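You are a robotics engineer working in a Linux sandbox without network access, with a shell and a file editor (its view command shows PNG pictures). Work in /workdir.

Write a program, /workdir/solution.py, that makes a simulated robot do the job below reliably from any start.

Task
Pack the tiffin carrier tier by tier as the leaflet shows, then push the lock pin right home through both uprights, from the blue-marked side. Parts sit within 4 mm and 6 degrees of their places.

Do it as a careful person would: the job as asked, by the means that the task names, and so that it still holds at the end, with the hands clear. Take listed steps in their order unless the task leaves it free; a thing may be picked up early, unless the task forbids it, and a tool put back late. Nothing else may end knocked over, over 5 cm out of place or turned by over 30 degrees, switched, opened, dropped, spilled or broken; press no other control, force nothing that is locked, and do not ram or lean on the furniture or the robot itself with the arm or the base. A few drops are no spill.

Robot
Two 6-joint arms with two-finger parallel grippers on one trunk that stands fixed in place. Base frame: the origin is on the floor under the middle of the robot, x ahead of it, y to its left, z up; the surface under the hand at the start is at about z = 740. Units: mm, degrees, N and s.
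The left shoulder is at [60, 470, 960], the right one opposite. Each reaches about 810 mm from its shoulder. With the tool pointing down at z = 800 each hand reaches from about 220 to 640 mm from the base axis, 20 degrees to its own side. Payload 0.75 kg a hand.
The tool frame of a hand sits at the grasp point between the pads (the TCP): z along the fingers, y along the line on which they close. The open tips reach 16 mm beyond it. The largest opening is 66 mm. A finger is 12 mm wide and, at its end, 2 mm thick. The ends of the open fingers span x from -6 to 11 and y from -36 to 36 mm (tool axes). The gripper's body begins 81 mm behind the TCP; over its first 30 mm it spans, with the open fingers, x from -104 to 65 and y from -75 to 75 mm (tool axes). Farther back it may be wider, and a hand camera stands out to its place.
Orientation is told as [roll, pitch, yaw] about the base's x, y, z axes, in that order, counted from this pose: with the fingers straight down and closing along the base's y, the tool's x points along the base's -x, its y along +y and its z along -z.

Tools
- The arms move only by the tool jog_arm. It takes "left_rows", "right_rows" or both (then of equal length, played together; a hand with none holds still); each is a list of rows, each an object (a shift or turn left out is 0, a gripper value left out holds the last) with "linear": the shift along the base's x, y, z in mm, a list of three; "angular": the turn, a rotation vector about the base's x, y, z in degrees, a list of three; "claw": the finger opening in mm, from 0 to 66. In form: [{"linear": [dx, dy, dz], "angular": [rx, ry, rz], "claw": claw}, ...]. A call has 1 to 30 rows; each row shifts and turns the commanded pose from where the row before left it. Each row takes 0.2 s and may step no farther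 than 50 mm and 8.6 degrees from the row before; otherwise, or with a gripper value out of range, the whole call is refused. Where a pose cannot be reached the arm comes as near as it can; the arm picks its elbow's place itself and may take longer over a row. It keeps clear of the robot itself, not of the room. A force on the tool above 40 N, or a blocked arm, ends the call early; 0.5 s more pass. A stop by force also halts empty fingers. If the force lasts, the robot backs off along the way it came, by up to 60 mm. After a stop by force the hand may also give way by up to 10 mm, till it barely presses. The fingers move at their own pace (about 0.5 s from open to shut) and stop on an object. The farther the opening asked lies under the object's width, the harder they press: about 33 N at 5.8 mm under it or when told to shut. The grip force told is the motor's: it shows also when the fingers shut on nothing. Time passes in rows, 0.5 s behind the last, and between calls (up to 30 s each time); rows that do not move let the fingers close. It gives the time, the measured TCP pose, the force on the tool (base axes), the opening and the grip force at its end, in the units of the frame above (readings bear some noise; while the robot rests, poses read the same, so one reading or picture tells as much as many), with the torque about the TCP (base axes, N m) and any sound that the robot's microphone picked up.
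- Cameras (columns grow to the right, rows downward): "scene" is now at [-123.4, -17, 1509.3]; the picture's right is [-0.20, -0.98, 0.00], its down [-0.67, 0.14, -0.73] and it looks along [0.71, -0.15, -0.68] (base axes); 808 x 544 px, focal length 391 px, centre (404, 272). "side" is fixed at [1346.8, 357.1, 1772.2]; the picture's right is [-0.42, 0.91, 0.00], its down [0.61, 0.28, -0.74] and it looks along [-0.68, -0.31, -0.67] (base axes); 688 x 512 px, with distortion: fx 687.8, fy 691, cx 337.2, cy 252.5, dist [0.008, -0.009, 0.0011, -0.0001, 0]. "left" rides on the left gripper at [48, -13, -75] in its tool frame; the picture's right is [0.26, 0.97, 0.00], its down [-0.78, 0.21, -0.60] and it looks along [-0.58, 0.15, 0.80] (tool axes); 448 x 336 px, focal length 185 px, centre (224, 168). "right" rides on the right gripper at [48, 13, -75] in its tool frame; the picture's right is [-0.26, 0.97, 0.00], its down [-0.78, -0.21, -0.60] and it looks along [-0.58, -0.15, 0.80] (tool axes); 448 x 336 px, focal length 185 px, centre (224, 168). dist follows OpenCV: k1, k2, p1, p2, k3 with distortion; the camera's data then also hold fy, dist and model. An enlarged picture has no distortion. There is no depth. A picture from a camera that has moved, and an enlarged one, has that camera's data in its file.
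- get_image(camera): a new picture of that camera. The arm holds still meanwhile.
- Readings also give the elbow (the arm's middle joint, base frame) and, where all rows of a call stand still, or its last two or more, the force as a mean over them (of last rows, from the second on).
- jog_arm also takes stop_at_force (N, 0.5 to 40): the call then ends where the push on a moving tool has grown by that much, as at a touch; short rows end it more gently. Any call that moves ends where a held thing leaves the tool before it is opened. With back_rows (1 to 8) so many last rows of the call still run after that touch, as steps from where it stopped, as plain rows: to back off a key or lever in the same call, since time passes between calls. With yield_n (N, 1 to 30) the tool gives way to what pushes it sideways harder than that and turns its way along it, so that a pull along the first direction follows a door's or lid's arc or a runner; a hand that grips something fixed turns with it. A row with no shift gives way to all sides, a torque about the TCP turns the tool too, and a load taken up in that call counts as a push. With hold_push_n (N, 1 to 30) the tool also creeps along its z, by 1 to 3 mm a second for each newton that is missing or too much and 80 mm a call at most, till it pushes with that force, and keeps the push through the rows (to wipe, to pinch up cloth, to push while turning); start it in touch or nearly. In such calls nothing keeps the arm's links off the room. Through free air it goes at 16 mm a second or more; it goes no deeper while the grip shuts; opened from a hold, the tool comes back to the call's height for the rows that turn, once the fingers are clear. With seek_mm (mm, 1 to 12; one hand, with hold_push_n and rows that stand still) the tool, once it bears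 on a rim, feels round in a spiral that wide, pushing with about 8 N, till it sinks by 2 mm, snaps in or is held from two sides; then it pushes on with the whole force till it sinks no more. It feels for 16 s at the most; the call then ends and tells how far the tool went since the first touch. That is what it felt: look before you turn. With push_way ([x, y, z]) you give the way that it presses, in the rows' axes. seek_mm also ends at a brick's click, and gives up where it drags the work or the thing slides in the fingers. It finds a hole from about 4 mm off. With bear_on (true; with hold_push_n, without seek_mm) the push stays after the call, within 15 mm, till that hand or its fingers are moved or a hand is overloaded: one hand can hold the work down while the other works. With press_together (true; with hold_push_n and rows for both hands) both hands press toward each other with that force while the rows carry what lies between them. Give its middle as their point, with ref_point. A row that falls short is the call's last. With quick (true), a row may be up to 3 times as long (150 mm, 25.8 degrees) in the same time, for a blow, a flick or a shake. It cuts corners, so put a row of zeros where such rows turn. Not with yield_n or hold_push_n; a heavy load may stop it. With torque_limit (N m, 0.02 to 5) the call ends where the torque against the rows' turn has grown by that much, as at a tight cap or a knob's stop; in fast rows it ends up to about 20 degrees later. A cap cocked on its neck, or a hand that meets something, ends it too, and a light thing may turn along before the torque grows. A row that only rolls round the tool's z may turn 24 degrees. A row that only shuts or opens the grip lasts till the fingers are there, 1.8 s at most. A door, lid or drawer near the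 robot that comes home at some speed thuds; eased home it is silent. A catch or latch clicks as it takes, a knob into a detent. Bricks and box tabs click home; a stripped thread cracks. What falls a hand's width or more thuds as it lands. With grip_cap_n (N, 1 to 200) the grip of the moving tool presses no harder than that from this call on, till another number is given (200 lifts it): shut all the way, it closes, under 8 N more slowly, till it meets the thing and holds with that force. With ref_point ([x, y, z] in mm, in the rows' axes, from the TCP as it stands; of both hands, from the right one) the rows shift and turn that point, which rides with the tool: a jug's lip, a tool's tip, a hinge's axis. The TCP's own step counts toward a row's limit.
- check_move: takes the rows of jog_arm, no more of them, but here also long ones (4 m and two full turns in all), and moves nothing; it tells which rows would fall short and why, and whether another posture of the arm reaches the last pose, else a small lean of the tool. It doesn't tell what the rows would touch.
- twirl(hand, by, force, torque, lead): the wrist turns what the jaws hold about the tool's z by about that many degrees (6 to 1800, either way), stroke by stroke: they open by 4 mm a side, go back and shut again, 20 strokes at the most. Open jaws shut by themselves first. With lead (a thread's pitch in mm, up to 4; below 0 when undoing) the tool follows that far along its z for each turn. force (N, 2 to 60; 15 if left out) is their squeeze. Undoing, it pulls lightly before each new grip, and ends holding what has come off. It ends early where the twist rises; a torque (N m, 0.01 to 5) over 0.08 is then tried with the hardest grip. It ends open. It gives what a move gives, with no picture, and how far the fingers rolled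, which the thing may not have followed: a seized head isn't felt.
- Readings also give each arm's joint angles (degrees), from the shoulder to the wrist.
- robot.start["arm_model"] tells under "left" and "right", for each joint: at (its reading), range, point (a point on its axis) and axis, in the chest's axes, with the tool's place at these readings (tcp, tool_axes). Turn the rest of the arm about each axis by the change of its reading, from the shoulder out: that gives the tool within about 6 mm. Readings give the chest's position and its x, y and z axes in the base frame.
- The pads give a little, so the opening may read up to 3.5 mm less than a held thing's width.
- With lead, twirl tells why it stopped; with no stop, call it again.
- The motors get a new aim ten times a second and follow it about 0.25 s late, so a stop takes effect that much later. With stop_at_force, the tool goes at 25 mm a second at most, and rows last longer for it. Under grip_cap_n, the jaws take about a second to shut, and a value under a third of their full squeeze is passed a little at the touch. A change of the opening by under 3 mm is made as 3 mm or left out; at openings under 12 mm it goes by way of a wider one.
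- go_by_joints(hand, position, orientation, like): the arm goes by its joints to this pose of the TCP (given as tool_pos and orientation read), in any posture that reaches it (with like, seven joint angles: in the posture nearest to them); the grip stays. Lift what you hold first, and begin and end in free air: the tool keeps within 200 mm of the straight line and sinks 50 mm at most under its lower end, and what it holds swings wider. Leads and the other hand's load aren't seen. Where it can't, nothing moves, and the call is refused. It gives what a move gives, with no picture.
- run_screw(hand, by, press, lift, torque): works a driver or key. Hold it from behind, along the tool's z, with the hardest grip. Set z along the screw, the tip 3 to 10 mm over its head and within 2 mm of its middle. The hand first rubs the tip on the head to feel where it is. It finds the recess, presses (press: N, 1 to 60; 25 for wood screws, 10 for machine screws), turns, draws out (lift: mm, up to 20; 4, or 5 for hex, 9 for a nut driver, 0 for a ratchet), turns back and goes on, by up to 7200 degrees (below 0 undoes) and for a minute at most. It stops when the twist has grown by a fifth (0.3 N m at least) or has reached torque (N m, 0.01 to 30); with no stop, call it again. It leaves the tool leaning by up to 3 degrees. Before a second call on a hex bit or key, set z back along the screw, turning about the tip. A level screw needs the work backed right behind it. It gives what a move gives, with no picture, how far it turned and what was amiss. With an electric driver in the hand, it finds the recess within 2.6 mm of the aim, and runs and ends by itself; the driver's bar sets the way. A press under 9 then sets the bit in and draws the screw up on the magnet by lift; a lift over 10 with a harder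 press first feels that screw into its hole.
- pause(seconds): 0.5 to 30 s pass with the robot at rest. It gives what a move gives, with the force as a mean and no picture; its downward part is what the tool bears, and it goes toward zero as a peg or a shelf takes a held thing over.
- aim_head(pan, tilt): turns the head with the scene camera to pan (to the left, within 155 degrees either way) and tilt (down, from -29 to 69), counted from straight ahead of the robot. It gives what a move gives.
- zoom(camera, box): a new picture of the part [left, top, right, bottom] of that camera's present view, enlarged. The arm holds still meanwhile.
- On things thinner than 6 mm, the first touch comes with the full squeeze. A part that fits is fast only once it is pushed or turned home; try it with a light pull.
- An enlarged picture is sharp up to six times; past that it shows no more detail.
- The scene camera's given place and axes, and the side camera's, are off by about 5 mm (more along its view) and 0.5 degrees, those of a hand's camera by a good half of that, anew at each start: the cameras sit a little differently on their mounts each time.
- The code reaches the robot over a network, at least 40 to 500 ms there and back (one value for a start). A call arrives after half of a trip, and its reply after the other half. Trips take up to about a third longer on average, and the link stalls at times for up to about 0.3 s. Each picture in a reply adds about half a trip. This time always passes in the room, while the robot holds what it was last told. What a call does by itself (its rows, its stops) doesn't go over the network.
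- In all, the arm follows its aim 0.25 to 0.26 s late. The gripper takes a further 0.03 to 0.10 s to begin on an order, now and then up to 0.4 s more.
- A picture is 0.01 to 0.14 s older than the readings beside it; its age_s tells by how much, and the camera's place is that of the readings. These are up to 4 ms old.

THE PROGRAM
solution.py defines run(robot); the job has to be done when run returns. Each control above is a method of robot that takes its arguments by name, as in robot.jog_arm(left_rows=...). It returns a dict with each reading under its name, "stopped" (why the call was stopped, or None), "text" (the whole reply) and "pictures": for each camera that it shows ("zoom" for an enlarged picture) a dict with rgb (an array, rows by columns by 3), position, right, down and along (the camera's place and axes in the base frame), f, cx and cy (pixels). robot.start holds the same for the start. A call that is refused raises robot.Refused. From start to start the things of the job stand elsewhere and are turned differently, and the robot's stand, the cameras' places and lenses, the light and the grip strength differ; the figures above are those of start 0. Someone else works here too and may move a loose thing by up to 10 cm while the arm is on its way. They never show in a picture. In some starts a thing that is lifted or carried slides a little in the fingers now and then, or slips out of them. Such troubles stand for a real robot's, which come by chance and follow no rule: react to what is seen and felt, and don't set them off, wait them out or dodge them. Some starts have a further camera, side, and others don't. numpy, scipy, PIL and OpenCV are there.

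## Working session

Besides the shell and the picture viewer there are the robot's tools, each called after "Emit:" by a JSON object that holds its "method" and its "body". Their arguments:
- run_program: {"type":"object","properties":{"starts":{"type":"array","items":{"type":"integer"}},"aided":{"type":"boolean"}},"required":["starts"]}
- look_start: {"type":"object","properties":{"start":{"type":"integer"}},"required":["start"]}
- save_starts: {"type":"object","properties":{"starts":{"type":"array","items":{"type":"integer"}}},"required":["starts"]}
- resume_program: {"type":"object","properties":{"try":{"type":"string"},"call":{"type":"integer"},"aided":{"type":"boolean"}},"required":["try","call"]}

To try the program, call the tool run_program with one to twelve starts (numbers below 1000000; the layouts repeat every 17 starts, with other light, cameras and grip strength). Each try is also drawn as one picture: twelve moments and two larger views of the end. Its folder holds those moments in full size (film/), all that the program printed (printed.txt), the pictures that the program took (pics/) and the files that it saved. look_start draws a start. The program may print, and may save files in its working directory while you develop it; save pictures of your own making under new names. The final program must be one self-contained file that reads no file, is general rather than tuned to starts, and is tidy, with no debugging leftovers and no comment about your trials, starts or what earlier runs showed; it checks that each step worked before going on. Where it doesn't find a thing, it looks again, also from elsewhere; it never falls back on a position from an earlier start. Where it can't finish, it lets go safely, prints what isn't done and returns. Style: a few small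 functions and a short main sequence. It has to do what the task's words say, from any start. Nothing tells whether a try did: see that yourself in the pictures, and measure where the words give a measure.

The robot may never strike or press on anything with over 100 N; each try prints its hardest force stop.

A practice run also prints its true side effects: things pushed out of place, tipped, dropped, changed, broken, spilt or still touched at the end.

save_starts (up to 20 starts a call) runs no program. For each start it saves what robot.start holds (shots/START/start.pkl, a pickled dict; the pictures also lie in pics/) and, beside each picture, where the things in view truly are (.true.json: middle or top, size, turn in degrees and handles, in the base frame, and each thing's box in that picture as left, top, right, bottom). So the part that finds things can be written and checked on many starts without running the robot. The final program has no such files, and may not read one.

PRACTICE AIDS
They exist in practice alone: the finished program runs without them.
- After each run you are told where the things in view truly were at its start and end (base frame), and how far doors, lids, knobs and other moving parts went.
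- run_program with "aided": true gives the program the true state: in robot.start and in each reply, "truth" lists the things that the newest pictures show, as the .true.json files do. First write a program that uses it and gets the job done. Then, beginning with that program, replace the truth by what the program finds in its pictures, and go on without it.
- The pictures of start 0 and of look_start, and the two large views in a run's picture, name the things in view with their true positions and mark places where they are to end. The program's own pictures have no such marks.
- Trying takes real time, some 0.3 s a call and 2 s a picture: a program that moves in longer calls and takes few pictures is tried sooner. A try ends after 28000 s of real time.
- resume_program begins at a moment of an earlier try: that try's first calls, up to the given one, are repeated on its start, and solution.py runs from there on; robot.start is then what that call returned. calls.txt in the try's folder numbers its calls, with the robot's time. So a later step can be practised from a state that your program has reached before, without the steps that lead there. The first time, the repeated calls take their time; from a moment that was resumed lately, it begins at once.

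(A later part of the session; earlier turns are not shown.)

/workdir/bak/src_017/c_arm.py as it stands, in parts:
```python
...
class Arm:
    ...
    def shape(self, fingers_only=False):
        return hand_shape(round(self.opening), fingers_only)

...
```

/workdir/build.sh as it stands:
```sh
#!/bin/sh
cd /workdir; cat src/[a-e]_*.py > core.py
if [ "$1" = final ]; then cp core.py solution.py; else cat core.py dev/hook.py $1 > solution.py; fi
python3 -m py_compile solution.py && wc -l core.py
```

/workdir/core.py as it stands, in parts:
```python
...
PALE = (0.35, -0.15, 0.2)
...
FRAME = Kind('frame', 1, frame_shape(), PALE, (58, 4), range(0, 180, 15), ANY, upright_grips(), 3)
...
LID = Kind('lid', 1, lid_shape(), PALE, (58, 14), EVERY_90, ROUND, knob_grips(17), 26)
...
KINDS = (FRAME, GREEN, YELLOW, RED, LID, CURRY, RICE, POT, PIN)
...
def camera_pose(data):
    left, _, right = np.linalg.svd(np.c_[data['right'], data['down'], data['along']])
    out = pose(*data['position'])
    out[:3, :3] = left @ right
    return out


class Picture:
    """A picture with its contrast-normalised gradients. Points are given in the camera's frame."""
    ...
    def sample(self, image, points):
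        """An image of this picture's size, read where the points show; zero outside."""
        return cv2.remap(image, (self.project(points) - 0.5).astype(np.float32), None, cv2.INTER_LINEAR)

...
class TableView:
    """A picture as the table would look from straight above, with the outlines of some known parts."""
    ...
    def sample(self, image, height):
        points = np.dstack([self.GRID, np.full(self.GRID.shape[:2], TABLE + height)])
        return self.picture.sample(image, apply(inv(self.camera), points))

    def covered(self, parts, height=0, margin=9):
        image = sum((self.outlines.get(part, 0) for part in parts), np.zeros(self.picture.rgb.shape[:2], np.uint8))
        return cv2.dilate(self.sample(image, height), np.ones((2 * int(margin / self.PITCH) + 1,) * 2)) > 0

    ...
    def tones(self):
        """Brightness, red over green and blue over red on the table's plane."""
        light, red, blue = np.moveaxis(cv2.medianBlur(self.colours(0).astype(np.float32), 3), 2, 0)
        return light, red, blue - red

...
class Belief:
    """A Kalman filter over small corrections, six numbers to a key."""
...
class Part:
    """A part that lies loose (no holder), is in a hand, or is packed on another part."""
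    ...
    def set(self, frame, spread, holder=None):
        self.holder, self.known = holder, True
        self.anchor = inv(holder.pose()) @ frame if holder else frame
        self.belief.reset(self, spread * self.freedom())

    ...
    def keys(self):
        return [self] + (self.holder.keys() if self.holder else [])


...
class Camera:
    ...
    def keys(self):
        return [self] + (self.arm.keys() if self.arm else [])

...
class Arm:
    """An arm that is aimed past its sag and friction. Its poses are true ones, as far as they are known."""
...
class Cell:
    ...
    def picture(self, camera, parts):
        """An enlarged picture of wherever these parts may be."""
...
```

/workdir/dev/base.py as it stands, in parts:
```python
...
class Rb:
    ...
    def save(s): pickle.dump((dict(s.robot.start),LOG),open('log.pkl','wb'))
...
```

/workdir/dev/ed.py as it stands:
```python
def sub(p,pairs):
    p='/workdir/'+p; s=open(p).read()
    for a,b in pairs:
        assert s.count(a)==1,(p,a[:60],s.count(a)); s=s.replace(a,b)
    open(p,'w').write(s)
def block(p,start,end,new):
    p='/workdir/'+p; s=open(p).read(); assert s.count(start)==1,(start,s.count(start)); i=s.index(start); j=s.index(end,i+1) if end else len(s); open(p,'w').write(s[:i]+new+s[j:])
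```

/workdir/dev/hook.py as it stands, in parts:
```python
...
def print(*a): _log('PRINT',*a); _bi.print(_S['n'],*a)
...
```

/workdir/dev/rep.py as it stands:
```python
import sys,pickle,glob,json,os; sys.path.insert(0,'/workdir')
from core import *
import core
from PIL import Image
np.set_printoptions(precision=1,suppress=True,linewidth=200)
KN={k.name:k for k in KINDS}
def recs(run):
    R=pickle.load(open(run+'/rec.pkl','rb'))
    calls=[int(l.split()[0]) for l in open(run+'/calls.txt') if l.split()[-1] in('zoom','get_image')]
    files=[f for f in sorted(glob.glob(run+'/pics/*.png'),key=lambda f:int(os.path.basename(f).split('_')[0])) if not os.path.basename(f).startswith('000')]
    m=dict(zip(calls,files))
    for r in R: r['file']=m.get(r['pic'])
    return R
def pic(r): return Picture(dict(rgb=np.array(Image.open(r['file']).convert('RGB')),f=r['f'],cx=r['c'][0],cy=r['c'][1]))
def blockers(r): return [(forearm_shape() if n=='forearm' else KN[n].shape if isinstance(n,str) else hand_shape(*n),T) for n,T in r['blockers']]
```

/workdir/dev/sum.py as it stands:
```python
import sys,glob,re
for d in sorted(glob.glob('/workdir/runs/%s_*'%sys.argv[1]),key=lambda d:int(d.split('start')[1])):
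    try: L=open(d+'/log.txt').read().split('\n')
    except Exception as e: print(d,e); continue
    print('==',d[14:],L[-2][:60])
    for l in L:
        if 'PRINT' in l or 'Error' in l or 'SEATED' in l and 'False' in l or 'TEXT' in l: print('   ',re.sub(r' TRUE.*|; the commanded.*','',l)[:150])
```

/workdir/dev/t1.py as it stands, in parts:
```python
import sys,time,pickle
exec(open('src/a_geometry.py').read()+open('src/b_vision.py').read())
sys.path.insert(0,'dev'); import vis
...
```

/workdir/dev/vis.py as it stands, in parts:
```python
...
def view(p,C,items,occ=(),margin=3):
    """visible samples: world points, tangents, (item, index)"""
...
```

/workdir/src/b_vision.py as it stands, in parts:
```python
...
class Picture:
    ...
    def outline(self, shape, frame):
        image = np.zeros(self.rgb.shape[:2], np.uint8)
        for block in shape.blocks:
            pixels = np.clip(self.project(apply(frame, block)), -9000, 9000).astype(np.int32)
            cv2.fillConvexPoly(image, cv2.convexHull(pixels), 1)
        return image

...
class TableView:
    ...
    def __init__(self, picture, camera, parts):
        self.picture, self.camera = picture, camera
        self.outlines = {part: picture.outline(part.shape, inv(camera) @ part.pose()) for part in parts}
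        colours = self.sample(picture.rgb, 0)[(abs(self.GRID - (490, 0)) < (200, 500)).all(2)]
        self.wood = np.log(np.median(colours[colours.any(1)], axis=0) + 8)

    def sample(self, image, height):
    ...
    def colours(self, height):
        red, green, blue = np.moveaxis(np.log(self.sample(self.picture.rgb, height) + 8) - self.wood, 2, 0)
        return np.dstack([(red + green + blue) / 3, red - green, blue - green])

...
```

```bash
cd /workdir; python3 dev/sum.py 018; python3 dev/acc.py 018; grep -E "PLAN|SURVEY" runs/018_start7/log.txt | cut -c1-170; grep -c "False sc" runs/018_*/log.txt
```

```text
== 018_start2 621  863 END real 496 cpu 118
    621  863 PRINT The carrier is packed and locked.
== 018_start7 757 1146 END real 635 cpu 124
    757 1146 PRINT The carrier is packed and locked.
018_start2 rice box True [-2.1  0.2  0.1 -0.4 -0.7  0.7] true worst 3.1
018_start7 curry box True [ 2.3  0.7  0.8  0.9 -0.2 -0.1] true worst 5.0
green tier   n=2 true mean 1.2 max 1.4 | est mean 1.0 max 1.0 | z mean 0.6 sd 0.1
rice box     n=4 true mean 2.2 max 3.1 | est mean 0.9 max 2.1 | z mean 0.6 sd 0.5
yellow tier  n=2 true mean 1.2 max 1.4 | est mean 1.2 max 1.7 | z mean 0.2 sd 0.2
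chutney pot  n=8 true mean 1.8 max 2.9 | est mean 1.0 max 2.1 | z mean 0.6 sd 0.2
red tier     n=2 true mean 1.0 max 1.0 | est mean 1.1 max 1.2 | z mean 0.5 sd 0.4
curry box    n=4 true mean 2.2 max 5.0 | est mean 1.2 max 2.4 | z mean 0.5 sd 0.2
lid          n=2 true mean 1.0 max 1.0 | est mean 1.4 max 1.6 | z mean 0.3 sd 0.3
lock pin     n=2 true mean 0.6 max 0.8 | est mean 0.6 max 0.7 | z mean -1.3 sd 0.2
 21   22 SURVEY missing [] fences 1125
 21   22 PLAN ('5.2', 'frame', 'right', 'lean 15', array([547.3, -60.5, 740. ]), array([346., -66., 740.]), '-120', 'table 1.6') cpu 1
 32   67 PLAN ('4.4', 'frame', 'right', 'lean 15', array([542.5, -62.8, 759. ]), array([346., -78., 740.]), '-120', 'table 2.7') cpu 0
 64  101 SURVEY missing [] fences 1008
 64  101 PLAN ('1.9', 'green tier', 'left', 'lean 10', array([403.6, 182.9, 745.9]), array([348.6, -76.7, 744. ]), '-120', 'in') cpu 0
 75  132 PLAN ('0.4', 'green tier', 'left', 'lean 10', array([402.7, 186.9, 768.3]), array([347.9, -76.2, 744. ]), '-120', 'in') cpu 0
122  190 PLAN ('2.2', 'rice box', 'right', 'lean 12', array([ 594.5, -386.2,  749.8]), array([372.8, -90.8, 750. ]), '-119', 'in') cpu 1
139  232 PLAN ('2.1', 'rice box', 'right', 'lean 13', array([ 591.3, -382.9,  770.7]), array([372.9, -90.8, 750. ]), '-119', 'in') cpu 0
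169  273 PLAN ('3.2', 'rice box', 'right', 'lean 24', array([ 628.1, -294.9,  748. ]), array([ 610., -522.,  740.]), '-15', 'table 1.7') cpu 2
180  296 PLAN ('1.9', 'rice box', 'right', 'lean 24', array([ 626.1, -292.6,  769.5]), array([ 610., -522.,  740.]), '15', 'table 1.7') cpu 1
209  327 SURVEY missing [] fences 0
209  327 PLAN ('1.7', 'rice box', 'right', 'lean 12', array([ 611.4, -522.5,  741. ]), array([327.3, -65. , 750. ]), '60', 'in') cpu 0
222  360 PLAN ('1.7', 'rice box', 'right', 'lean 12', array([ 609.1, -522.3,  767.3]), array([327.4, -65.1, 750. ]), '60', 'in') cpu 0
246  396 PLAN ('1.5', 'yellow tier', 'left', 'lean 10', array([401.8, 329.3, 747.6]), array([349.1, -78. , 787. ]), '-120', 'in') cpu 0
259  430 PLAN ('0.5', 'yellow tier', 'left', 'lean 10', array([404.2, 325.6, 772.4]), array([349.1, -78. , 787. ]), '-120', 'in') cpu 0
303  484 PLAN ('2.1', 'chutney pot', 'right', 'lean 12', array([ 430.2, -291.1,  743.5]), array([385.4, -69.4, 793. ]), '0', 'in') cpu 4
316  522 PLAN ('1.6', 'chutney pot', 'right', 'lean 12', array([ 424.5, -287.1,  776.7]), array([343.7, -45.7, 793. ]), '60', 'in') cpu 0
358  568 PLAN ('1.8', 'chutney pot', 'right', 'lean 12', array([ 474.8, -359.1,  742.6]), array([385.7, -69.3, 793. ]), '0', 'in') cpu 2
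368  589 PLAN ('3.1', 'chutney pot', 'right', 'lean 12', array([ 469.3, -355. ,  775.3]), array([385.7, -69.3, 793. ]), '0', 'in') cpu 0
385  613 PLAN ('4.3', 'chutney pot', 'right', 'lean 12', array([ 376.5, -509.2,  739.1]), array([320. , -87.2, 793. ]), '30', 'in') cpu 1
396  636 PLAN ('1.0', 'chutney pot', 'right', 'lean 15', array([ 376. , -509.6,  763.4]), array([320.1, -87.2, 793. ]), '30', 'in') cpu 0
426  674 PLAN ('7.7', 'chutney pot', 'right', 'lean 24', array([ 603.2, -188.2,  744.4]), array([ 361.8, -111. ,  792.9]), '-15', 'in') cpu 2
440  699 PLAN ('3.7', 'chutney pot', 'right', 'lean 24', array([ 598.7, -186.8,  765.2]), array([ 361.8, -111. ,  792.9]), '-15', 'in') cpu 0
464  732 PLAN ('1.8', 'red tier', 'left', 'lean 10', array([548.3, 329.5, 746.6]), array([351.2, -79.4, 830. ]), '-120', 'in') cpu 0
478  767 PLAN ('0.6', 'red tier', 'left', 'lean 10', array([545.4, 327.2, 766.5]), array([351.2, -79.4, 830. ]), '-120', 'in') cpu 0
507  806 PLAN ('0.1', 'curry box', 'right', 'lean 0', array([ 485.1, -504. ,  746.7]), array([375.3, -93. , 836. ]), '-120', 'in') cpu 0
520  838 PLAN ('0.1', 'curry box', 'right', 'lean 1', array([ 486.3, -503.4,  768.6]), array([375.3, -93. , 836. ]), '-120', 'in') cpu 0
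552  878 PLAN ('0.1', 'curry box', 'right', 'lean 0', array([ 499.3, -256.1,  749.1]), array([331. , -66.4, 836. ]), '61', 'in') cpu 0
562  895 PLAN ('0.1', 'curry box', 'right', 'lean 1', array([ 497.9, -255.3,  771.4]), array([331. , -66.4, 836. ]), '61', 'in') cpu 0
610  950 PLAN ('1.5', 'lid', 'left', 'lean 24', array([549.2, 183.1, 745.7]), array([352.4, -77.9, 873.1]), '-30', 'in') cpu 0
624  983 PLAN ('0.0', 'lid', 'left', 'lean 24', array([547.4, 182.4, 770.4]), array([352.4, -77.9, 873.1]), '-30', 'in') cpu 0
673 1034 PLAN ('0.2', 'lock pin', 'right', 'lean 0', array([ 364.1, -407.7,  756.3]), array([ 310.6, -151.4,  904.4]), '60', 'in') cpu 0
684 1062 PLAN ('0.3', 'lock pin', 'right', 'lean 0', array([ 362.1, -405.6,  784.5]), array([ 310.6, -151.4,  904.4]), '60', 'in') cpu 0
runs/018_start2/log.txt:3
runs/018_start7/log.txt:0
```

View /workdir/runs/018_start7/film.png

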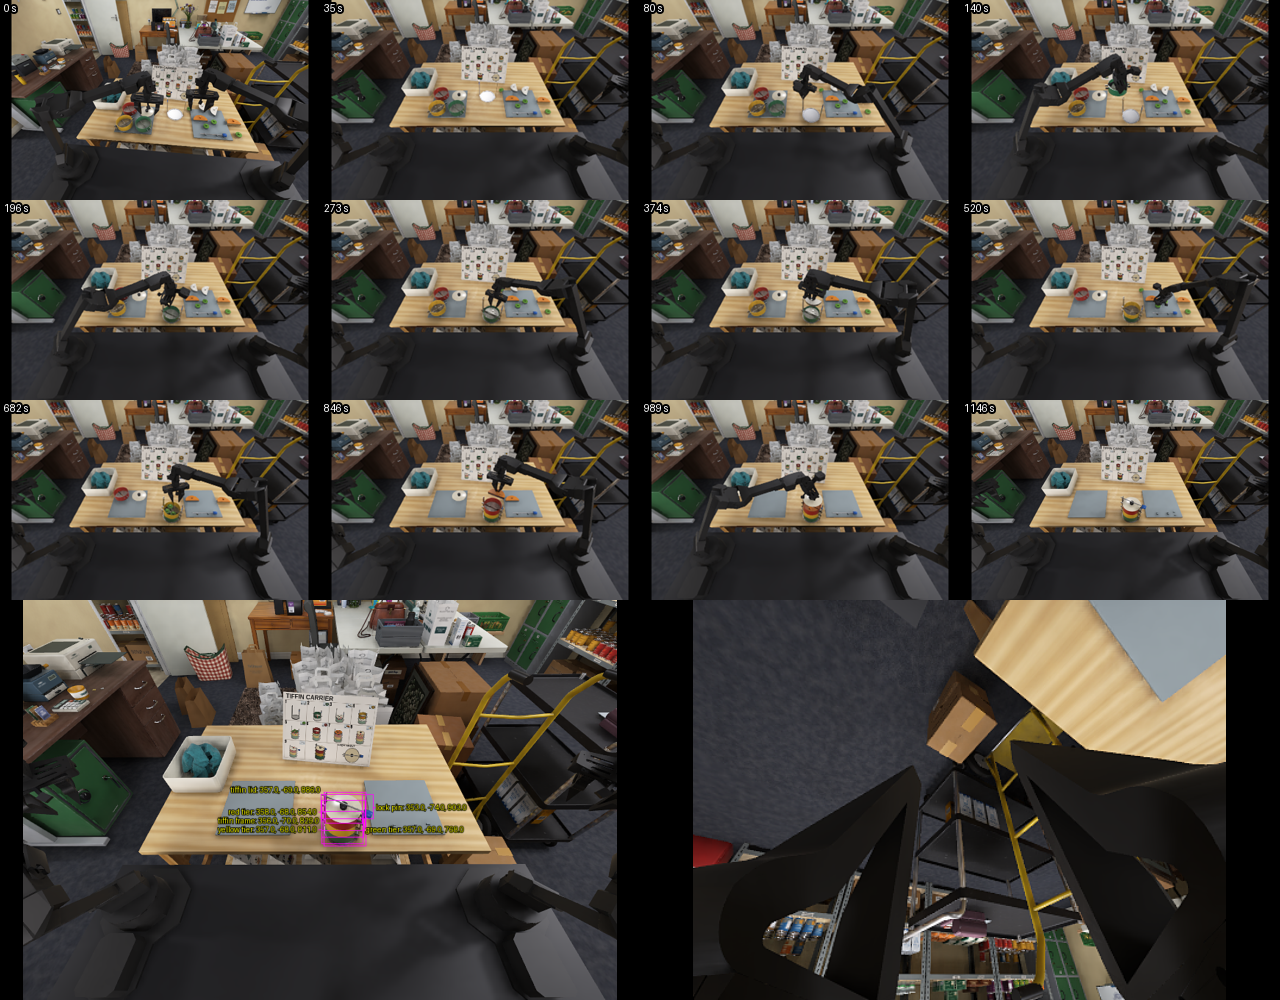

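```bash
cd /workdir && awk '$1>=575 && $1<=611' runs/018_start7/log.txt | cut -c1-200; cat > dev/cellio.py <<'EOF'
import sys,pickle,json,glob; sys.path.insert(0,'/workdir')
from core import *
import core
np.set_printoptions(precision=1,suppress=True,linewidth=200)
class R: pass
def load(path):
    st=pickle.load(open(path,'rb'))
    r=R(); r.start=pickle.load(open('/workdir/shots/0/start.pkl','rb'))
    c=object.__new__(Cell); c.robot=r; c.belief=Belief(); c.arms=[Arm(h,r,c.belief) for h in('left','right')]
    for a,(j,o,b) in zip(c.arms,st['arms']):
        a.joints,a.opening=j,o
        for k,v in zip(a.keys(),b): c.belief[k][:]=v
    c.stock=[Part(k,c.belief) for k in KINDS for _ in range(k.count)]; c.frame=c.stock[0]; c.fences=st['fences']; c.stale=False
    for p,(k,T,h,m) in zip(c.stock,st['stock']):
        p.moves=m
        if k: p.set(T,1,None if h is None else c.arms[h=='right'] if isinstance(h,str) else c.stock[h])
    rgb,f,cen,cam,out=st['view']
    c.view=TableView(Picture(dict(rgb=rgb,f=f,cx=cen[0],cy=cen[1])),cam,[])
    c.view.outlines={c.stock[i]:np.unpackbits(o)[:rgb.shape[0]*rgb.shape[1]].reshape(rgb.shape[:2]) for i,o in out.items()}
    return c
EOF
cd dev && python3 - <<'EOF'
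from cellio import *
from PIL import Image
ims=[]
for n in (21,64,209):
    c=load('/workdir/runs/018_start7/cell%04d.pkl'%n); v=c.view
    light,red,cool=v.tones(); print(np.exp(v.wood)-8, light[190:210,230:260].mean(), cool[190:210,230:260].mean(), np.percentile(cool[190:240,190:280],[20,50,80]))
    im=v.sample(v.picture.rgb,0).clip(0,255).astype(np.uint8); w=(light>-0.2)&(cool>0.27)&~v.covered(v.outlines)
    im2=im.copy(); im2[w]=(255,0,255); ims.append(np.vstack([im[::-1,::-1],im2[::-1,::-1]]))
Image.fromarray(np.hstack(ims)).save('/tmp/a.png')
EOF
```

```text
575  917  move right 1 to [328.3 -62.8 898.9] miss [0.5 1.1 1.8] [0.1 0.2 0.2] q [ 59.  31.  75.  -4.  72. -93.] F [3.3, 4.2, -3.7]
576  917    right/frame True sc 0.80 n 85 d [ 1.  -0.  -0.5  0.1 -0.3  0.1] err [-1.3 -4.1  0.5] h-0.4 l0.1/0
576  917    right/red tier True sc 0.72 n 114 d [ 0.   0.6  0.9  0.4 -0.3  0. ] err [-1.3 -6.2  0. ] h0.6 l0.1/0
576  917    right/curry box True sc 0.83 n 121 d [-0.2 -0.2  0.5 -0.2 -0.2 -0. ] err [-1.  -4.9 -0.2] h0.3 l0.6/1
577  917    scene/frame True sc 0.84 n 166 d [ 0.1  0.   0.1  0.2  0.1 -0.1] err [-1.3 -4.2  0.5] h-0.4 l0.1/0
577  917    scene/red tier True sc 0.80 n 111 d [-1.4  2.  -3.6 -0.2 -0.7 -0.5] err [-1.2 -5.9  0. ] h0.5 l0.1/0
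577  917    scene/curry box True sc 0.91 n 68 d [-1.1  2.8  4.7 -0.3 -0.   0.2] err [-0.8 -4.7  0.1] h0.3 l0.7/1
578  919  move right 1 to [326.9 -63.5 898.5] miss [-1.2  0.1  1.6] [ 0.1  0.2 -0.3] q [ 59.  31.  76.  -4.  73. -93.] F [6.1, 10.9, -3.9]
579  920  move right 1 to [327.3 -63.6 897.5] miss [-0.8  0.   0.6] [ 0.1 -0.1  0.1] q [ 59.  31.  76.  -4.  72. -93.] F [-4.7, -6.7, 0.4]
580  920    right/frame True sc 0.85 n 77 d [ 0.4 -0.2 -0.6  0.1 -0.2  0. ] err [-1.3 -3.9  0.5] h-0.5 l0.2/0
580  920    right/red tier True sc 0.71 n 119 d [-0.   0.4  0.9  0.4 -0.2  0.1] err [-1.2 -5.8  0.1] h0.5 l0.1/0
580  920    right/curry box True sc 0.84 n 119 d [-0.1 -0.1  0.  -0.  -0.1 -0.1] err [-1.3 -4.9  0.2] h0.3 l0.2/0
581  920    scene/frame True sc 0.85 n 166 d [ 0.5 -0.1  0.6  0.2  0.1 -0. ] err [-1.3 -4.1  0.5] h-0.5 l0.2/0
581  920    scene/red tier True sc 0.82 n 107 d [-1.4  1.9 -3.2 -0.1 -0.3 -0.3] err [-1.2 -5.7  0.1] h0.4 l0.1/0
581  920    scene/curry box True sc 0.81 n 67 d [-1.6  3.7  5.6 -0.2  0.1  0.2] err [-1.3 -4.8  0.2] h0.3 l0.2/0
582  922  move right 1 to [327.4 -64.  897.3] miss [-0.8 -0.5  0.4] [0.  0.  0.1] q [ 59.  31.  76.  -4.  73. -93.] F [2.7, 6.6, -2.2]
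583  922    right/frame True sc 0.85 n 78 d [ 0.4 -0.2 -0.6  0.  -0.2  0. ] err [-1.3 -3.8  0.6] h-0.6 l0.2/0
583  922    right/red tier True sc 0.75 n 118 d [-1.1  0.2 -0.5  0.2 -0.4 -0. ] err [-1.  -5.4  0. ] h0.4 l0.1/0
583  922    right/curry box True sc 0.84 n 119 d [ 0.  -0.   0.1  0.1 -0.2 -0.1] err [-1.5 -4.7  0.3] h0.2 l0.2/0
584  922    scene/frame True sc 0.84 n 166 d [ 0.8 -0.3  0.9  0.2  0.1  0.1] err [-1.2 -3.9  0.5] h-0.6 l0.2/0
584  922    scene/red tier True sc 0.81 n 105 d [-1.2  1.8 -3.1 -0.1 -0.2 -0.1] err [-1.1 -5.6  0. ] h0.4 l0.1/0
584  922    scene/curry box True sc 0.80 n 69 d [-1.4  3.8  5.6 -0.2  0.2  0.2] err [-1.5 -4.7  0.3] h0.3 l0.2/0
585  926  move right 10 to [329.8 -62.2 875.7] miss [1.5 1.2 3.2] [0.2 0.1 0.2] q [ 58.  33.  77.  -4.  70. -93.] F [0.2, 1.3, 10.9]
586  926    right/frame None sc 0.89 n 26 d [-0.3  0.2 -1.3  0.1 -0.1  0.3] err [-1.1 -3.7  0.5] h-0.6 l0.2/0
586  926    right/red tier True sc 0.71 n 101 d [-1.2 -0.1 -0.5  0.1 -0.3 -0.2] err [-0.7 -4.7  0. ] h0.2 l0.2/0
586  926    right/curry box True sc 0.83 n 111 d [ 0.   0.3 -0.   0.2 -0.2 -0.3] err [-1.  -4.6  0.5] h-0.1 l0.2/0
587  926    scene/frame True sc 0.81 n 171 d [ 1.5 -0.3  0.9  0.1  0.2  0.1] err [-1.1 -3.8  0.5] h-0.8 l0.2/0
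587  926    scene/red tier True sc 0.79 n 97 d [-1.7  2.2 -3.9 -0.1 -0.3 -0.1] err [-1.  -5.2  0. ] h0.2 l0.2/0
587  926    scene/curry box None sc 0.87 n 28 d [-0.1  1.3  2.  -0.1  0.3  0.1] err [-1.2 -5.   0.5] h-0.1 l0.2/0
587  926 seated curry box True [ 2.6 -0.9  0.4  0.1 -0.4 -0.3] TRUE [([353.0, -76.0, 829.0], -119.0, 0, [740.0, 919.0]), ([332.0, -57.0, 853.0], 60.0, 0, [836.0, 870.0]), ([380.0, -88.0, 853.0], -120.
587  926 seated curry box False [ 2.6 -0.9  0.4  0.1 -0.4 -0.3] TRUE [([353.0, -76.0, 829.0], -119.0, 0, [740.0, 919.0]), ([332.0, -57.0, 853.0], 60.0, 0, [836.0, 870.0]), ([380.0, -88.0, 853.0], -120
587  926 LINE_UP curry box 1.5 1.0
588  929  move right 1 to [327.1 -64.2 876.7] miss [-1.5 -1.3  0.3] [-0.6  0.  -0.1] q [ 59.  33.  76.  -4.  71. -93.] F [-2.6, -3.9, -3.6]
589  930  move right 1 to [328.8 -62.8 877.1] miss [0.1 0.1 0.7] [ 0.1  0.1 -0.3] q [ 59.  33.  76.  -4.  70. -93.] F [-1.2, -0.7, -3.0]
590  930    right/frame True sc 0.84 n 30 d [ 0.  -0.1  1.   0.1  0.2  0.4] err [-1.1 -3.4  0.5] h-0.4 l0.2/0
590  930    right/red tier True sc 0.73 n 104 d [-0.2 -0.1 -0.2 -0.  -0.2 -0.3] err [-1.1 -5.1  0. ] h0.4 l0.2/0
590  930    right/curry box True sc 0.81 n 118 d [ 0.1  0.  -0.   0.1 -0.1  0. ] err [-1.9 -5.2  1.1] h-0.6 l0.1/0
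591  930    scene/frame True sc 0.83 n 159 d [ 0.8 -0.1  0.7  0.2  0.2  0. ] err [-1.2 -3.8  0.5] h-0.6 l0.2/0
591  930    scene/red tier True sc 0.79 n 97 d [-1.5  2.4 -4.  -0.1 -0.2 -0.3] err [-1.1 -5.3  0. ] h0.3 l0.2/0
591  930    scene/curry box None sc 0.83 n 29 d [-0.9  3.   4.8 -0.1  0.3  0.1] err [-1.9 -5.3  0.1] h-0.6 l0.1/0
592  933  move right 1 to [329.6 -63.1 877.5] miss [1.1 0.  1.1] [0.2 0.2 0.4] q [ 58.  33.  76.  -4.  70. -93.] F [-0.6, 0.1, -2.1]
593  934  move right 1 to [329.9 -63.  875.6] miss [ 1.4  0.1 -0.8] [ 0.1 -0.1  0.3] q [ 58.  34.  76.  -4.  70. -93.] F [-4.6, -8.2, 5.0]
594  935  move right 1 to [329.5 -63.3 875.8] miss [ 1.  -0.2 -0.6] [-0.1 -0.1  0.1] q [ 58.  34.  76.  -4.  70. -93.] F [-1.1, -2.4, -2.7]
595  936  move right 1 to [329.2 -62.6 875.5] miss [ 0.8  0.5 -0.9] [ 0.1  0.3 -0.1] q [ 59.  34.  76.  -4.  70. -93.] F [4.8, 4.4, -2.3]
596  936    right/frame None sc 0.92 n 25 d [-0.1  0.1  0.8  0.1 -0.   0.4] err [-1.2 -3.6  0.5] h-0.7 l0.2/0
596  936    right/red tier True sc 0.73 n 101 d [-0.4 -0.3 -0.3  0.  -0.4 -0.2] err [-1.1 -5.2  0. ] h0.1 l0.2/0
596  936    right/curry box True sc 0.81 n 118 d [ 0.2  0.2 -0.1  0.2 -0.1 -0.1] err [-1.8 -5.1  0.7] h-0.8 l0.2/0
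597  936    scene/frame True sc 0.84 n 159 d [ 0.6 -0.1  0.8  0.1  0.2  0.2] err [-1.2 -3.8  0.5] h-0.8 l0.2/0
597  936    scene/red tier True sc 0.77 n 96 d [-1.4  2.1 -3.6 -0.1 -0.3 -0.2] err [-1.1 -5.3  0. ] h0.1 l0.2/0
597  936    scene/curry box None sc 0.86 n 26 d [-0.1  1.2  2.  -0.1  0.3  0.1] err [-1.8 -5.2  0.7] h-0.8 l0.2/0
598  938  move right 1 to [327.3 -63.6 876. ] miss [-1.2 -0.7 -0.4] [-0.2  0.1 -0. ] q [ 59.  34.  76.  -4.  70. -93.] F [-1.0, -3.1, -4.1]
599  939  move right 1 to [329.1 -62.1 880.4] miss [0.6 0.8 4. ] [ 0.1 -0.1 -0.1] q [ 59.  34.  75.  -4.  71. -93.] F [-6.5, -10.6, -4.4]
600  940  move right 1 to [330.2 -61.2 875.8] miss [ 1.8  1.8 -0.6] [ 0.4 -0.2 -0.1] q [ 59.  34.  76.  -4.  70. -93.] F [-0.5, 1.7, 6.1]
601  941  move right 1 to [329.7 -61.6 875.7] miss [ 1.3  1.4 -0.7] [0.2 0.1 0. ] q [ 59.  34.  76.  -4.  70. -93.] F [4.5, 5.9, -0.4]
602  941    right/frame None sc 0.89 n 26 d [-0.2  0.1 -0.6  0.1 -0.2  0.1] err [-2.2 -5.6  0.5] h0.1 l0.2/0
602  941    right/red tier True sc 0.71 n 104 d [-1.7 -0.5 -0.2  0.  -0.4 -0.5] err [-2.  -6.8  0. ] h-0.4 l0.2/0
602  941    right/curry box True sc 0.80 n 116 d [ 0.1 -0.1  0.  -0.1 -0.1 -0.4] err [-1.3 -5.8  0.7] h-0.3 l0.4/0
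603  941    scene/frame True sc 0.82 n 159 d [-0.6 -0.   0.2  0.1  0.2  0.3] err [-1.9 -4.8  0.5] h-0.3 l0.2/0
603  941    scene/red tier True sc 0.76 n 95 d [-1.6  2.4 -4.5 -0.  -0.7 -0.5] err [-1.8 -6.2  0. ] h-0.4 l0.2/0
603  941    scene/curry box None sc 0.84 n 28 d [ 0.2  1.6  2.2 -0.   0.3  0. ] err [-1.2 -5.3  0.7] h-0.4 l0.4/0
604  944  move right 1 to [328.9 -61.6 877.8] miss [ 0.  -0.   1.5] [ 0.3  0.  -0. ] q [ 59.  34.  76.  -4.  71. -93.] F [-1.2, -4.2, -3.9]
605  944    right/frame None sc 0.89 n 29 d [ 0.2  0.1 -1.2 -0.   0.2  0.6] err [-1.9 -4.5  0.5] h-0.4 l0.2/0
605  944    right/red tier True sc 0.81 n 106 d [-0.3 -0.2 -0.3 -0.  -0.2  0. ] err [-1.8 -6.   0. ] h-0.4 l0.2/0
605  944    right/curry box True sc 0.83 n 120 d [ 0.   0.2  0.   0.4 -0.1 -0.1] err [-2.1 -5.6  0.9] h-0.4 l0.3/0
606  944    scene/frame True sc 0.83 n 159 d [ 0.1 -0.2  1.   0.1  0.2  0.3] err [-1.8 -4.5  0.5] h-0.3 l0.2/0
606  944    scene/red tier True sc 0.78 n 97 d [-1.3  1.7 -3.3 -0.  -0.4 -0.4] err [-1.7 -5.8  0. ] h-0.4 l0.2/0
606  944    scene/curry box None sc 0.85 n 28 d [ 0.   1.8  2.6 -0.2  0.5  0.2] err [-2.  -5.5  0.9] h-0.4 l0.3/0
606  944 LET_GO curry box
607  947  claw 33 32.8
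608  950  move right 10 to [325.7 -59.5 921. ] miss [-2.7  0.2 -2.6] [-0.  -0.2 -0.2] q [ 59.  31.  72.  -4.  77. -93.] F [1.0, 0.5, -4.3]
609  950    right/frame True sc 0.78 n 116 d [ 0.9  0.3 -0.4 -0.  -0.   0.4] err [-1.8 -4.9  0.5] h0.0 l0.2/0
609  950    right/red tier True sc 0.66 n 140 d [-1.3  0.3  1.8  0.5 -0.6 -0.3] err [-1.3 -5.6  0. ] h-0.2 l0.2/0
609  950    right/curry box True sc 0.86 n 142 d [ 1.3 -0.6 -3.3  1.8 -0.3 -0. ] err [-1.  -5.1  1.4] h-0.6 l2.2/0
610  950    scene/frame True sc 0.81 n 172 d [ 0.6 -0.4  0.9  0.1  0.2  0.1] err [-1.7 -4.5  0.6] h-0.1 l0.2/0
610  950    scene/red tier True sc 0.80 n 126 d [-1.   0.2 -0.9 -0.  -0.1 -0.4] err [-1.6 -5.6  0.1] h-0.3 l0.2/0
610  950    scene/curry box True sc 0.90 n 68 d [-0.8  2.4  3.2 -1.4  0.7  0.4] err [-1.1 -4.7  0.8] h-0.4 l0.7/0
610  950 SEATED curry box True [ 2.3  0.7  0.8  0.9 -0.2 -0.1] TRUE [([354.0, -74.0, 829.0], -120.0, 0, [740.0, 919.0]), ([331.0, -55.0, 853.0], 60.0, 0, [836.0, 870.0]), ([380.0, -87.0, 853.0], -121.
610  950   choose lid 24 ('1.5', 'lid', 'left', 'lean 24', array([549.2, 183.1, 745.7]), array([352.4, -77.9, 873.1]), '-30', 'in') 
610  950 PLAN ('1.5', 'lid', 'left', 'lean 24', array([549.2, 183.1, 745.7]), array([352.4, -77.9, 873.1]), '-30', 'in') cpu 0
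610  950 PICK lid
610  950 PARK
611  953  move right 5 to [324.4 -57.1 943.8] miss [-1.9  0.6 -3.6] [-0.   0.  -0.2] q [ 59.  30.  68.  -4.  81. -93.] F [0.4, 0.5, -4.6]
611  953   tight 0
[181.1 156.5 122.9] 0.07686642 0.20965563 [0.3 0.3 0.3]
[176.6 154.6 124.2] 0.038344976 0.14313698 [0.3 0.3 0.3]
[169.4 155.  127.3] 0.045571946 0.08203264 [0.2 0.2 0.2]
```

```bash
cd /workdir/dev && cat > /tmp/w.py <<'EOF'
import sys; sys.path.insert(0,'/workdir/dev')
from cellio import *
from PIL import Image
def tri(l): return np.array([l.mean(),l[0]-l[1],l[2]-l[1]])
def robust(v):
    c=v.sample(v.picture.rgb,0)[(abs(v.GRID - (490, 0)) < (200, 500)).all(2)]; L=np.log(c[c.any(1)]+8)
    cool=L[:,2]-L[:,0]; a,b=np.percentile(cool,(15,50)); w=np.median(L[(cool>a)&(cool<b)],0)
    w0=w
    for _ in range(3):
        d=L-w; w=np.median(L[(abs(d[:,2]-d[:,0])<0.2)&(abs(d[:,0]-d[:,1])<0.12)],0)
    return w0,w
np.set_printoptions(precision=2,suppress=True)
for run in sorted(glob.glob('/workdir/runs/01[3678]_*')):
    fs=sorted(glob.glob(run+'/pics/*_scene.png'),key=lambda f:int(f.split('/')[-1].split('_')[0]))
    row=[]
    for f in (fs[2:3]+fs[-1:]):
        d=json.load(open(f[:-4]+'.json')); d['rgb']=np.array(Image.open(f).convert('RGB'))
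        v=TableView(Picture(d),camera_pose(d),[]); w0,w=robust(v); row+=[tri(w),tri(w0-w),tri(v.wood-w)]
    print(run[14:],*row)
EOF
python3 /tmp/w.py
```

```text
013_start17 [ 4.93  0.21 -0.4 ] [ 0.01 -0.01  0.  ] [-0.05 -0.01  0.08]
013_start18 [ 5.18  0.14 -0.38] [-0.    0.   -0.01] [-0.07  0.02  0.1 ]
013_start19 [ 5.11  0.21 -0.45] [ 0.02 -0.01 -0.  ] [-0.04 -0.04  0.14]
013_start20 [ 5.06  0.17 -0.38] [ 0. -0. -0.] [-0.05 -0.    0.14]
013_start21 [ 4.86  0.14 -0.37] [ 0.01 -0.   -0.  ] [-0.05 -0.03  0.09]
013_start22 [ 5.08  0.18 -0.41] [-0.    0.   -0.01] [-0.06 -0.01  0.1 ]
013_start23 [ 5.01  0.16 -0.4 ] [ 0. -0. -0.] [-0.06  0.02  0.11]
013_start24 [ 4.96  0.3  -0.46] [-0.01 -0.   -0.  ] [-0.08 -0.01  0.16]
013_start25 [ 5.    0.23 -0.41] [-0.02  0.01 -0.01] [-0.05  0.02  0.1 ]
016_start0 [ 4.93  0.2  -0.45] [ 0. -0.  0.] [-0.04 -0.02  0.08] [ 4.94  0.2  -0.45] [ 0.04 -0.01  0.01] [ 0.01 -0.1   0.2 ]
016_start1 [ 5.11  0.12 -0.33] [-0.02  0.   -0.  ] [-0.08  0.02  0.11] [ 5.1   0.13 -0.32] [ 0.06 -0.01  0.01] [ 0.01 -0.12  0.16]
017_start2 [ 5.01  0.18 -0.43] [ 0.02 -0.01 -0.  ] [-0.05 -0.08  0.14] [ 4.99  0.18 -0.43] [ 0.03 -0.01  0.  ] [-0.02 -0.09  0.15]
017_start3 [ 5.08  0.19 -0.45] [ 0.01 -0.   -0.  ] [-0.04 -0.    0.12] [ 5.1   0.18 -0.44] [-0.   -0.   -0.01] [-0.05 -0.    0.13]
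017_start4 [ 5.16  0.19 -0.38] [-0.01  0.01 -0.01] [-0.1  -0.02  0.13] [ 5.22  0.17 -0.38] [ 0.02 -0.01  0.  ] [-0.04 -0.04  0.13]
017_start5 [ 4.94  0.27 -0.48] [-0.   -0.   -0.01] [-0.06 -0.04  0.1 ] [ 5.    0.25 -0.48] [ 0.05 -0.02  0.01] [-0.03 -0.11  0.19]
017_start6 [ 5.18  0.2  -0.4 ] [ 0. -0.  0.] [-0.06 -0.    0.1 ] [ 5.21  0.2  -0.41] [ 0.01 -0.    0.01] [-0.11 -0.05  0.15]
017_start7 [ 5.12  0.15 -0.3 ] [ 0.01 -0.   -0.  ] [-0.04 -0.01  0.07] [ 5.07  0.15 -0.3 ] [ 0.02 -0.    0.  ] [-0.07 -0.07  0.12]
017_start8 [ 4.94  0.18 -0.39] [ 0.  0. -0.] [-0.05  0.    0.08] [ 4.98  0.17 -0.4 ] [ 0.03 -0.01  0.01] [-0.06 -0.09  0.21]
017_start9 [ 5.2   0.2  -0.37] [ 0.03 -0.01  0.  ] [ 0.   -0.    0.09] [ 5.2   0.2  -0.37] [ 0.13 -0.04  0.05] [ 0.09 -0.09  0.15]
018_start2 [ 5.01  0.18 -0.43] [ 0.02 -0.    0.  ] [-0.05 -0.08  0.14] [ 5.04  0.17 -0.43] [ 0.02 -0.    0.  ] [-0.07 -0.08  0.15]
018_start7 [ 5.12  0.15 -0.3 ] [ 0.01 -0.   -0.  ] [-0.04 -0.01  0.07] [ 5.12  0.14 -0.3 ] [ 0.01 -0.   -0.  ] [-0.06 -0.06  0.11]
```

```bash
cd /workdir && python3 - <<'EOF'
import sys; sys.path.insert(0,'/workdir/dev')
from ed import *
sub('src/b_vision.py',[('''        self.wood = np.log(np.median(colours[colours.any(1)], axis=0) + 8)
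''','''        colours = np.log(colours[colours.any(1)] + 8)
        warm_first = np.argsort(colours[:, 2] - colours[:, 0])
        self.wood = np.median(colours[warm_first[len(colours) // 7:len(colours) // 2]], axis=0)
''')])
EOF
./build.sh; cat > /tmp/w.py <<'EOF'
import sys; sys.path.insert(0,'/workdir/dev')
from rep import *
from collections import defaultdict
np.set_printoptions(precision=2,suppress=True)
S=defaultdict(list)
N={'tiffin frame':FRAME,'tiffin lid':LID,**KN}
for run in sorted(glob.glob('/workdir/runs/01[678]_*')):
    fs=sorted(glob.glob(run+'/pics/*_scene.png'),key=lambda f:int(f.split('/')[-1].split('_')[0]))
    f=fs[2]; d=json.load(open(f[:-4]+'.json')); d['rgb']=np.array(Image.open(f).convert('RGB'))
    R=[r for r in pickle.load(open(run+'/rec.pkl','rb')) if r['tag'].startswith('find') and r['ok'] and r['pic']<25]
    P=Picture(d); v=TableView(P,camera_pose(d),[])
    for r in R:
        k=KN[r['kind']]; m=P.outline(k.shape,r['pose']); m=cv2.erode(m,np.ones((3,3)))>0
        L=np.log(P.rgb[m]+8)-v.wood; C=np.c_[L.mean(1),L[:,0]-L[:,1],L[:,2]-L[:,1]]
        c=np.array(k.colour)+(-.055,-.015,.11)
        for _ in range(5):
            w=np.exp(-.5*(((C-c)/((.25,.09,.12) if k.colour==PALE else (.6,.2,.25)))**2).sum(1))+1e-9; c=np.average(C,0,w)
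        S[k.name].append(np.r_[c,w.mean()])
    light,red,cool=v.tones(); G=v.GRID
for k,v in S.items(): v=np.array(v); print('%-12s'%k,len(v),np.array(KN[k].colour)+(-.055,-.015,.11),v.mean(0),v.std(0),v.min(0),v.max(0))
EOF
python3 /tmp/w.py
```

```text
1521 core.py
red tier     24 [-0.76  0.73  0.19] [-0.55  0.19  0.16  0.5 ] [0.21 0.49 0.02 0.08] [-0.96 -0.37  0.11  0.36] [-0.21  0.75  0.2   0.61]
yellow tier  12 [-0.26  0.01 -0.67] [-0.33  0.04 -0.52  0.45] [0.17 0.05 0.19 0.04] [-0.55 -0.09 -0.68  0.39] [-0.03  0.09 -0.05  0.55]
lid          12 [ 0.29 -0.16  0.31] [ 0.29 -0.14  0.27  0.82] [0.06 0.01 0.02 0.03] [ 0.19 -0.17  0.23  0.75] [ 0.4  -0.12  0.3   0.86]
rice box     48 [ 0.29 -0.16  0.31] [-0.1  -0.12  0.27  0.42] [0.46 0.09 0.14 0.32] [-0.84 -0.21 -0.21  0.04] [0.52 0.16 0.38 0.83]
chutney pot  47 [-0.46 -0.49 -0.42] [-0.46 -0.48 -0.42  0.67] [0.08 0.04 0.06 0.05] [-0.8  -0.56 -0.54  0.45] [-0.27 -0.37 -0.26  0.75]
lock pin     11 [-0.46 -0.71  0.86] [-0.52 -0.58  0.77  0.48] [0.11 0.2  0.24 0.09] [-0.75 -0.68  0.01  0.37] [-0.36  0.05  0.89  0.74]
frame        6 [ 0.29 -0.16  0.31] [ 0.36 -0.16  0.34  0.74] [0.1  0.02 0.03 0.14] [ 0.21 -0.2   0.3   0.56] [ 0.5  -0.15  0.39  0.9 ]
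```

```bash
cd /workdir && cat > /tmp/w.py <<'EOF'
import sys; sys.path.insert(0,'/workdir/dev')
from rep import *
np.set_printoptions(precision=2,suppress=True)
for run in sorted(glob.glob('/workdir/runs/01[3678]_*')):
    fs=sorted(glob.glob(run+'/pics/*_scene.png'),key=lambda f:int(f.split('/')[-1].split('_')[0]))
    f=fs[2]; d=json.load(open(f[:-4]+'.json')); d['rgb']=np.array(Image.open(f).convert('RGB'))
    v=TableView(Picture(d),camera_pose(d),[]); light,red,cool=v.tones(); G=v.GRID
    lf=(G[...,0]>860)&(abs(G[...,1]-(-30))<90)
    wd=(G[...,0]>700)&(G[...,0]<820)&(G[...,1]<-330)&(G[...,1]>-480)|(G[...,0]>700)&(G[...,0]<820)&(G[...,1]>300)&(G[...,1]<400)
    bd=(abs(G[...,0]-410)<15)&(abs(G[...,1]+260)<15)|(abs(G[...,0]-480)<10)&(abs(G[...,1]-180)<10)
    print(run[14:],'leaflet cool',np.percentile(cool[lf],(25,50,75)),'light',np.percentile(light[lf],(25,50)),'wood',np.percentile(cool[wd],(50,90,97)),'board',np.median(cool[bd]).round(2),np.median(light[bd]).round(2))
EOF
python3 /tmp/w.py
```

```text
Traceback (most recent call last):
  File "/tmp/w.py", line 6, in <module>
    f=fs[2]; d=json.load(open(f[:-4]+'.json')); d['rgb']=np.array(Image.open(f).convert('RGB'))
      ~~^^^
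IndexError: list index out of range
```

```bash
cd /workdir && sed -i 's/f=fs\[2\];/f=fs[:3][-1];/' /tmp/w.py && python3 /tmp/w.py
```

```text
013_start17 leaflet cool [0.47 0.5  0.51] light [0.13 0.45] wood [0.05 0.09 0.22] board 0.6 -0.04
013_start18 leaflet cool [0.51 0.53 0.53] light [0.34 0.39] wood [-0.    0.15  0.44] board 0.6 -0.27
013_start19 leaflet cool [0.65 0.65 0.65] light [0.44 0.44] wood [0.   0.06 0.08] board 0.59 -0.09
013_start20 leaflet cool [0.53 0.55 0.55] light [0.47 0.5 ] wood [0.02 0.08 0.13] board 0.58 -0.24
013_start21 leaflet cool [0.16 0.4  0.43] light [-0.24  0.16] wood [0.01 0.08 0.1 ] board 0.58 -0.01
013_start22 leaflet cool [0.53 0.58 0.59] light [0.38 0.49] wood [0.06 0.48 0.55] board 0.59 -0.28
013_start23 leaflet cool [0.32 0.57 0.58] light [0.22 0.45] wood [0.03 0.1  0.13] board 0.06 -0.28
013_start24 leaflet cool [0.64 0.7  0.72] light [0.52 0.6 ] wood [0.03 0.09 0.11] board 0.61 -0.18
013_start25 leaflet cool [0.43 0.56 0.58] light [0.29 0.5 ] wood [0.02 0.1  0.6 ] board 0.59 -0.14
016_start0 leaflet cool [0.48 0.57 0.58] light [0.27 0.56] wood [0.05 0.1  0.25] board 0.62 -0.01
016_start1 leaflet cool [0.44 0.48 0.49] light [0.34 0.45] wood [-0.01  0.21  0.42] board 0.59 -0.21
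017_start2 leaflet cool [0.61 0.62 0.63] light [0.51 0.53] wood [0.04 0.09 0.1 ] board 0.6 -0.15
017_start3 leaflet cool [0.61 0.63 0.64] light [0.43 0.44] wood [0.02 0.08 0.3 ] board 0.53 -0.17
017_start4 leaflet cool [0.45 0.57 0.59] light [0.36 0.42] wood [0.02 0.12 0.17] board 0.56 -0.3
017_start5 leaflet cool [0.55 0.59 0.61] light [0.45 0.56] wood [0.06 0.51 0.6 ] board 0.55 -0.24
017_start6 leaflet cool [0.26 0.58 0.6 ] light [0.17 0.38] wood [0.03 0.09 0.17] board 0.03 -0.39
017_start7 leaflet cool [0.39 0.4  0.4 ] light [0.05 0.26] wood [0.04 0.09 0.09] board 0.58 -0.16
017_start8 leaflet cool [0.48 0.51 0.51] light [0.05 0.33] wood [0.04 0.29 0.52] board 0.57 -0.06
017_start9 leaflet cool [0.35 0.55 0.56] light [0.17 0.34] wood [0.02 0.2  0.26] board 0.46 -0.46
018_start2 leaflet cool [0.61 0.63 0.63] light [0.51 0.53] wood [0.04 0.09 0.1 ] board 0.59 -0.15
018_start7 leaflet cool [0.39 0.4  0.4 ] light [0.03 0.26] wood [0.04 0.09 0.1 ] board 0.58 -0.15
```

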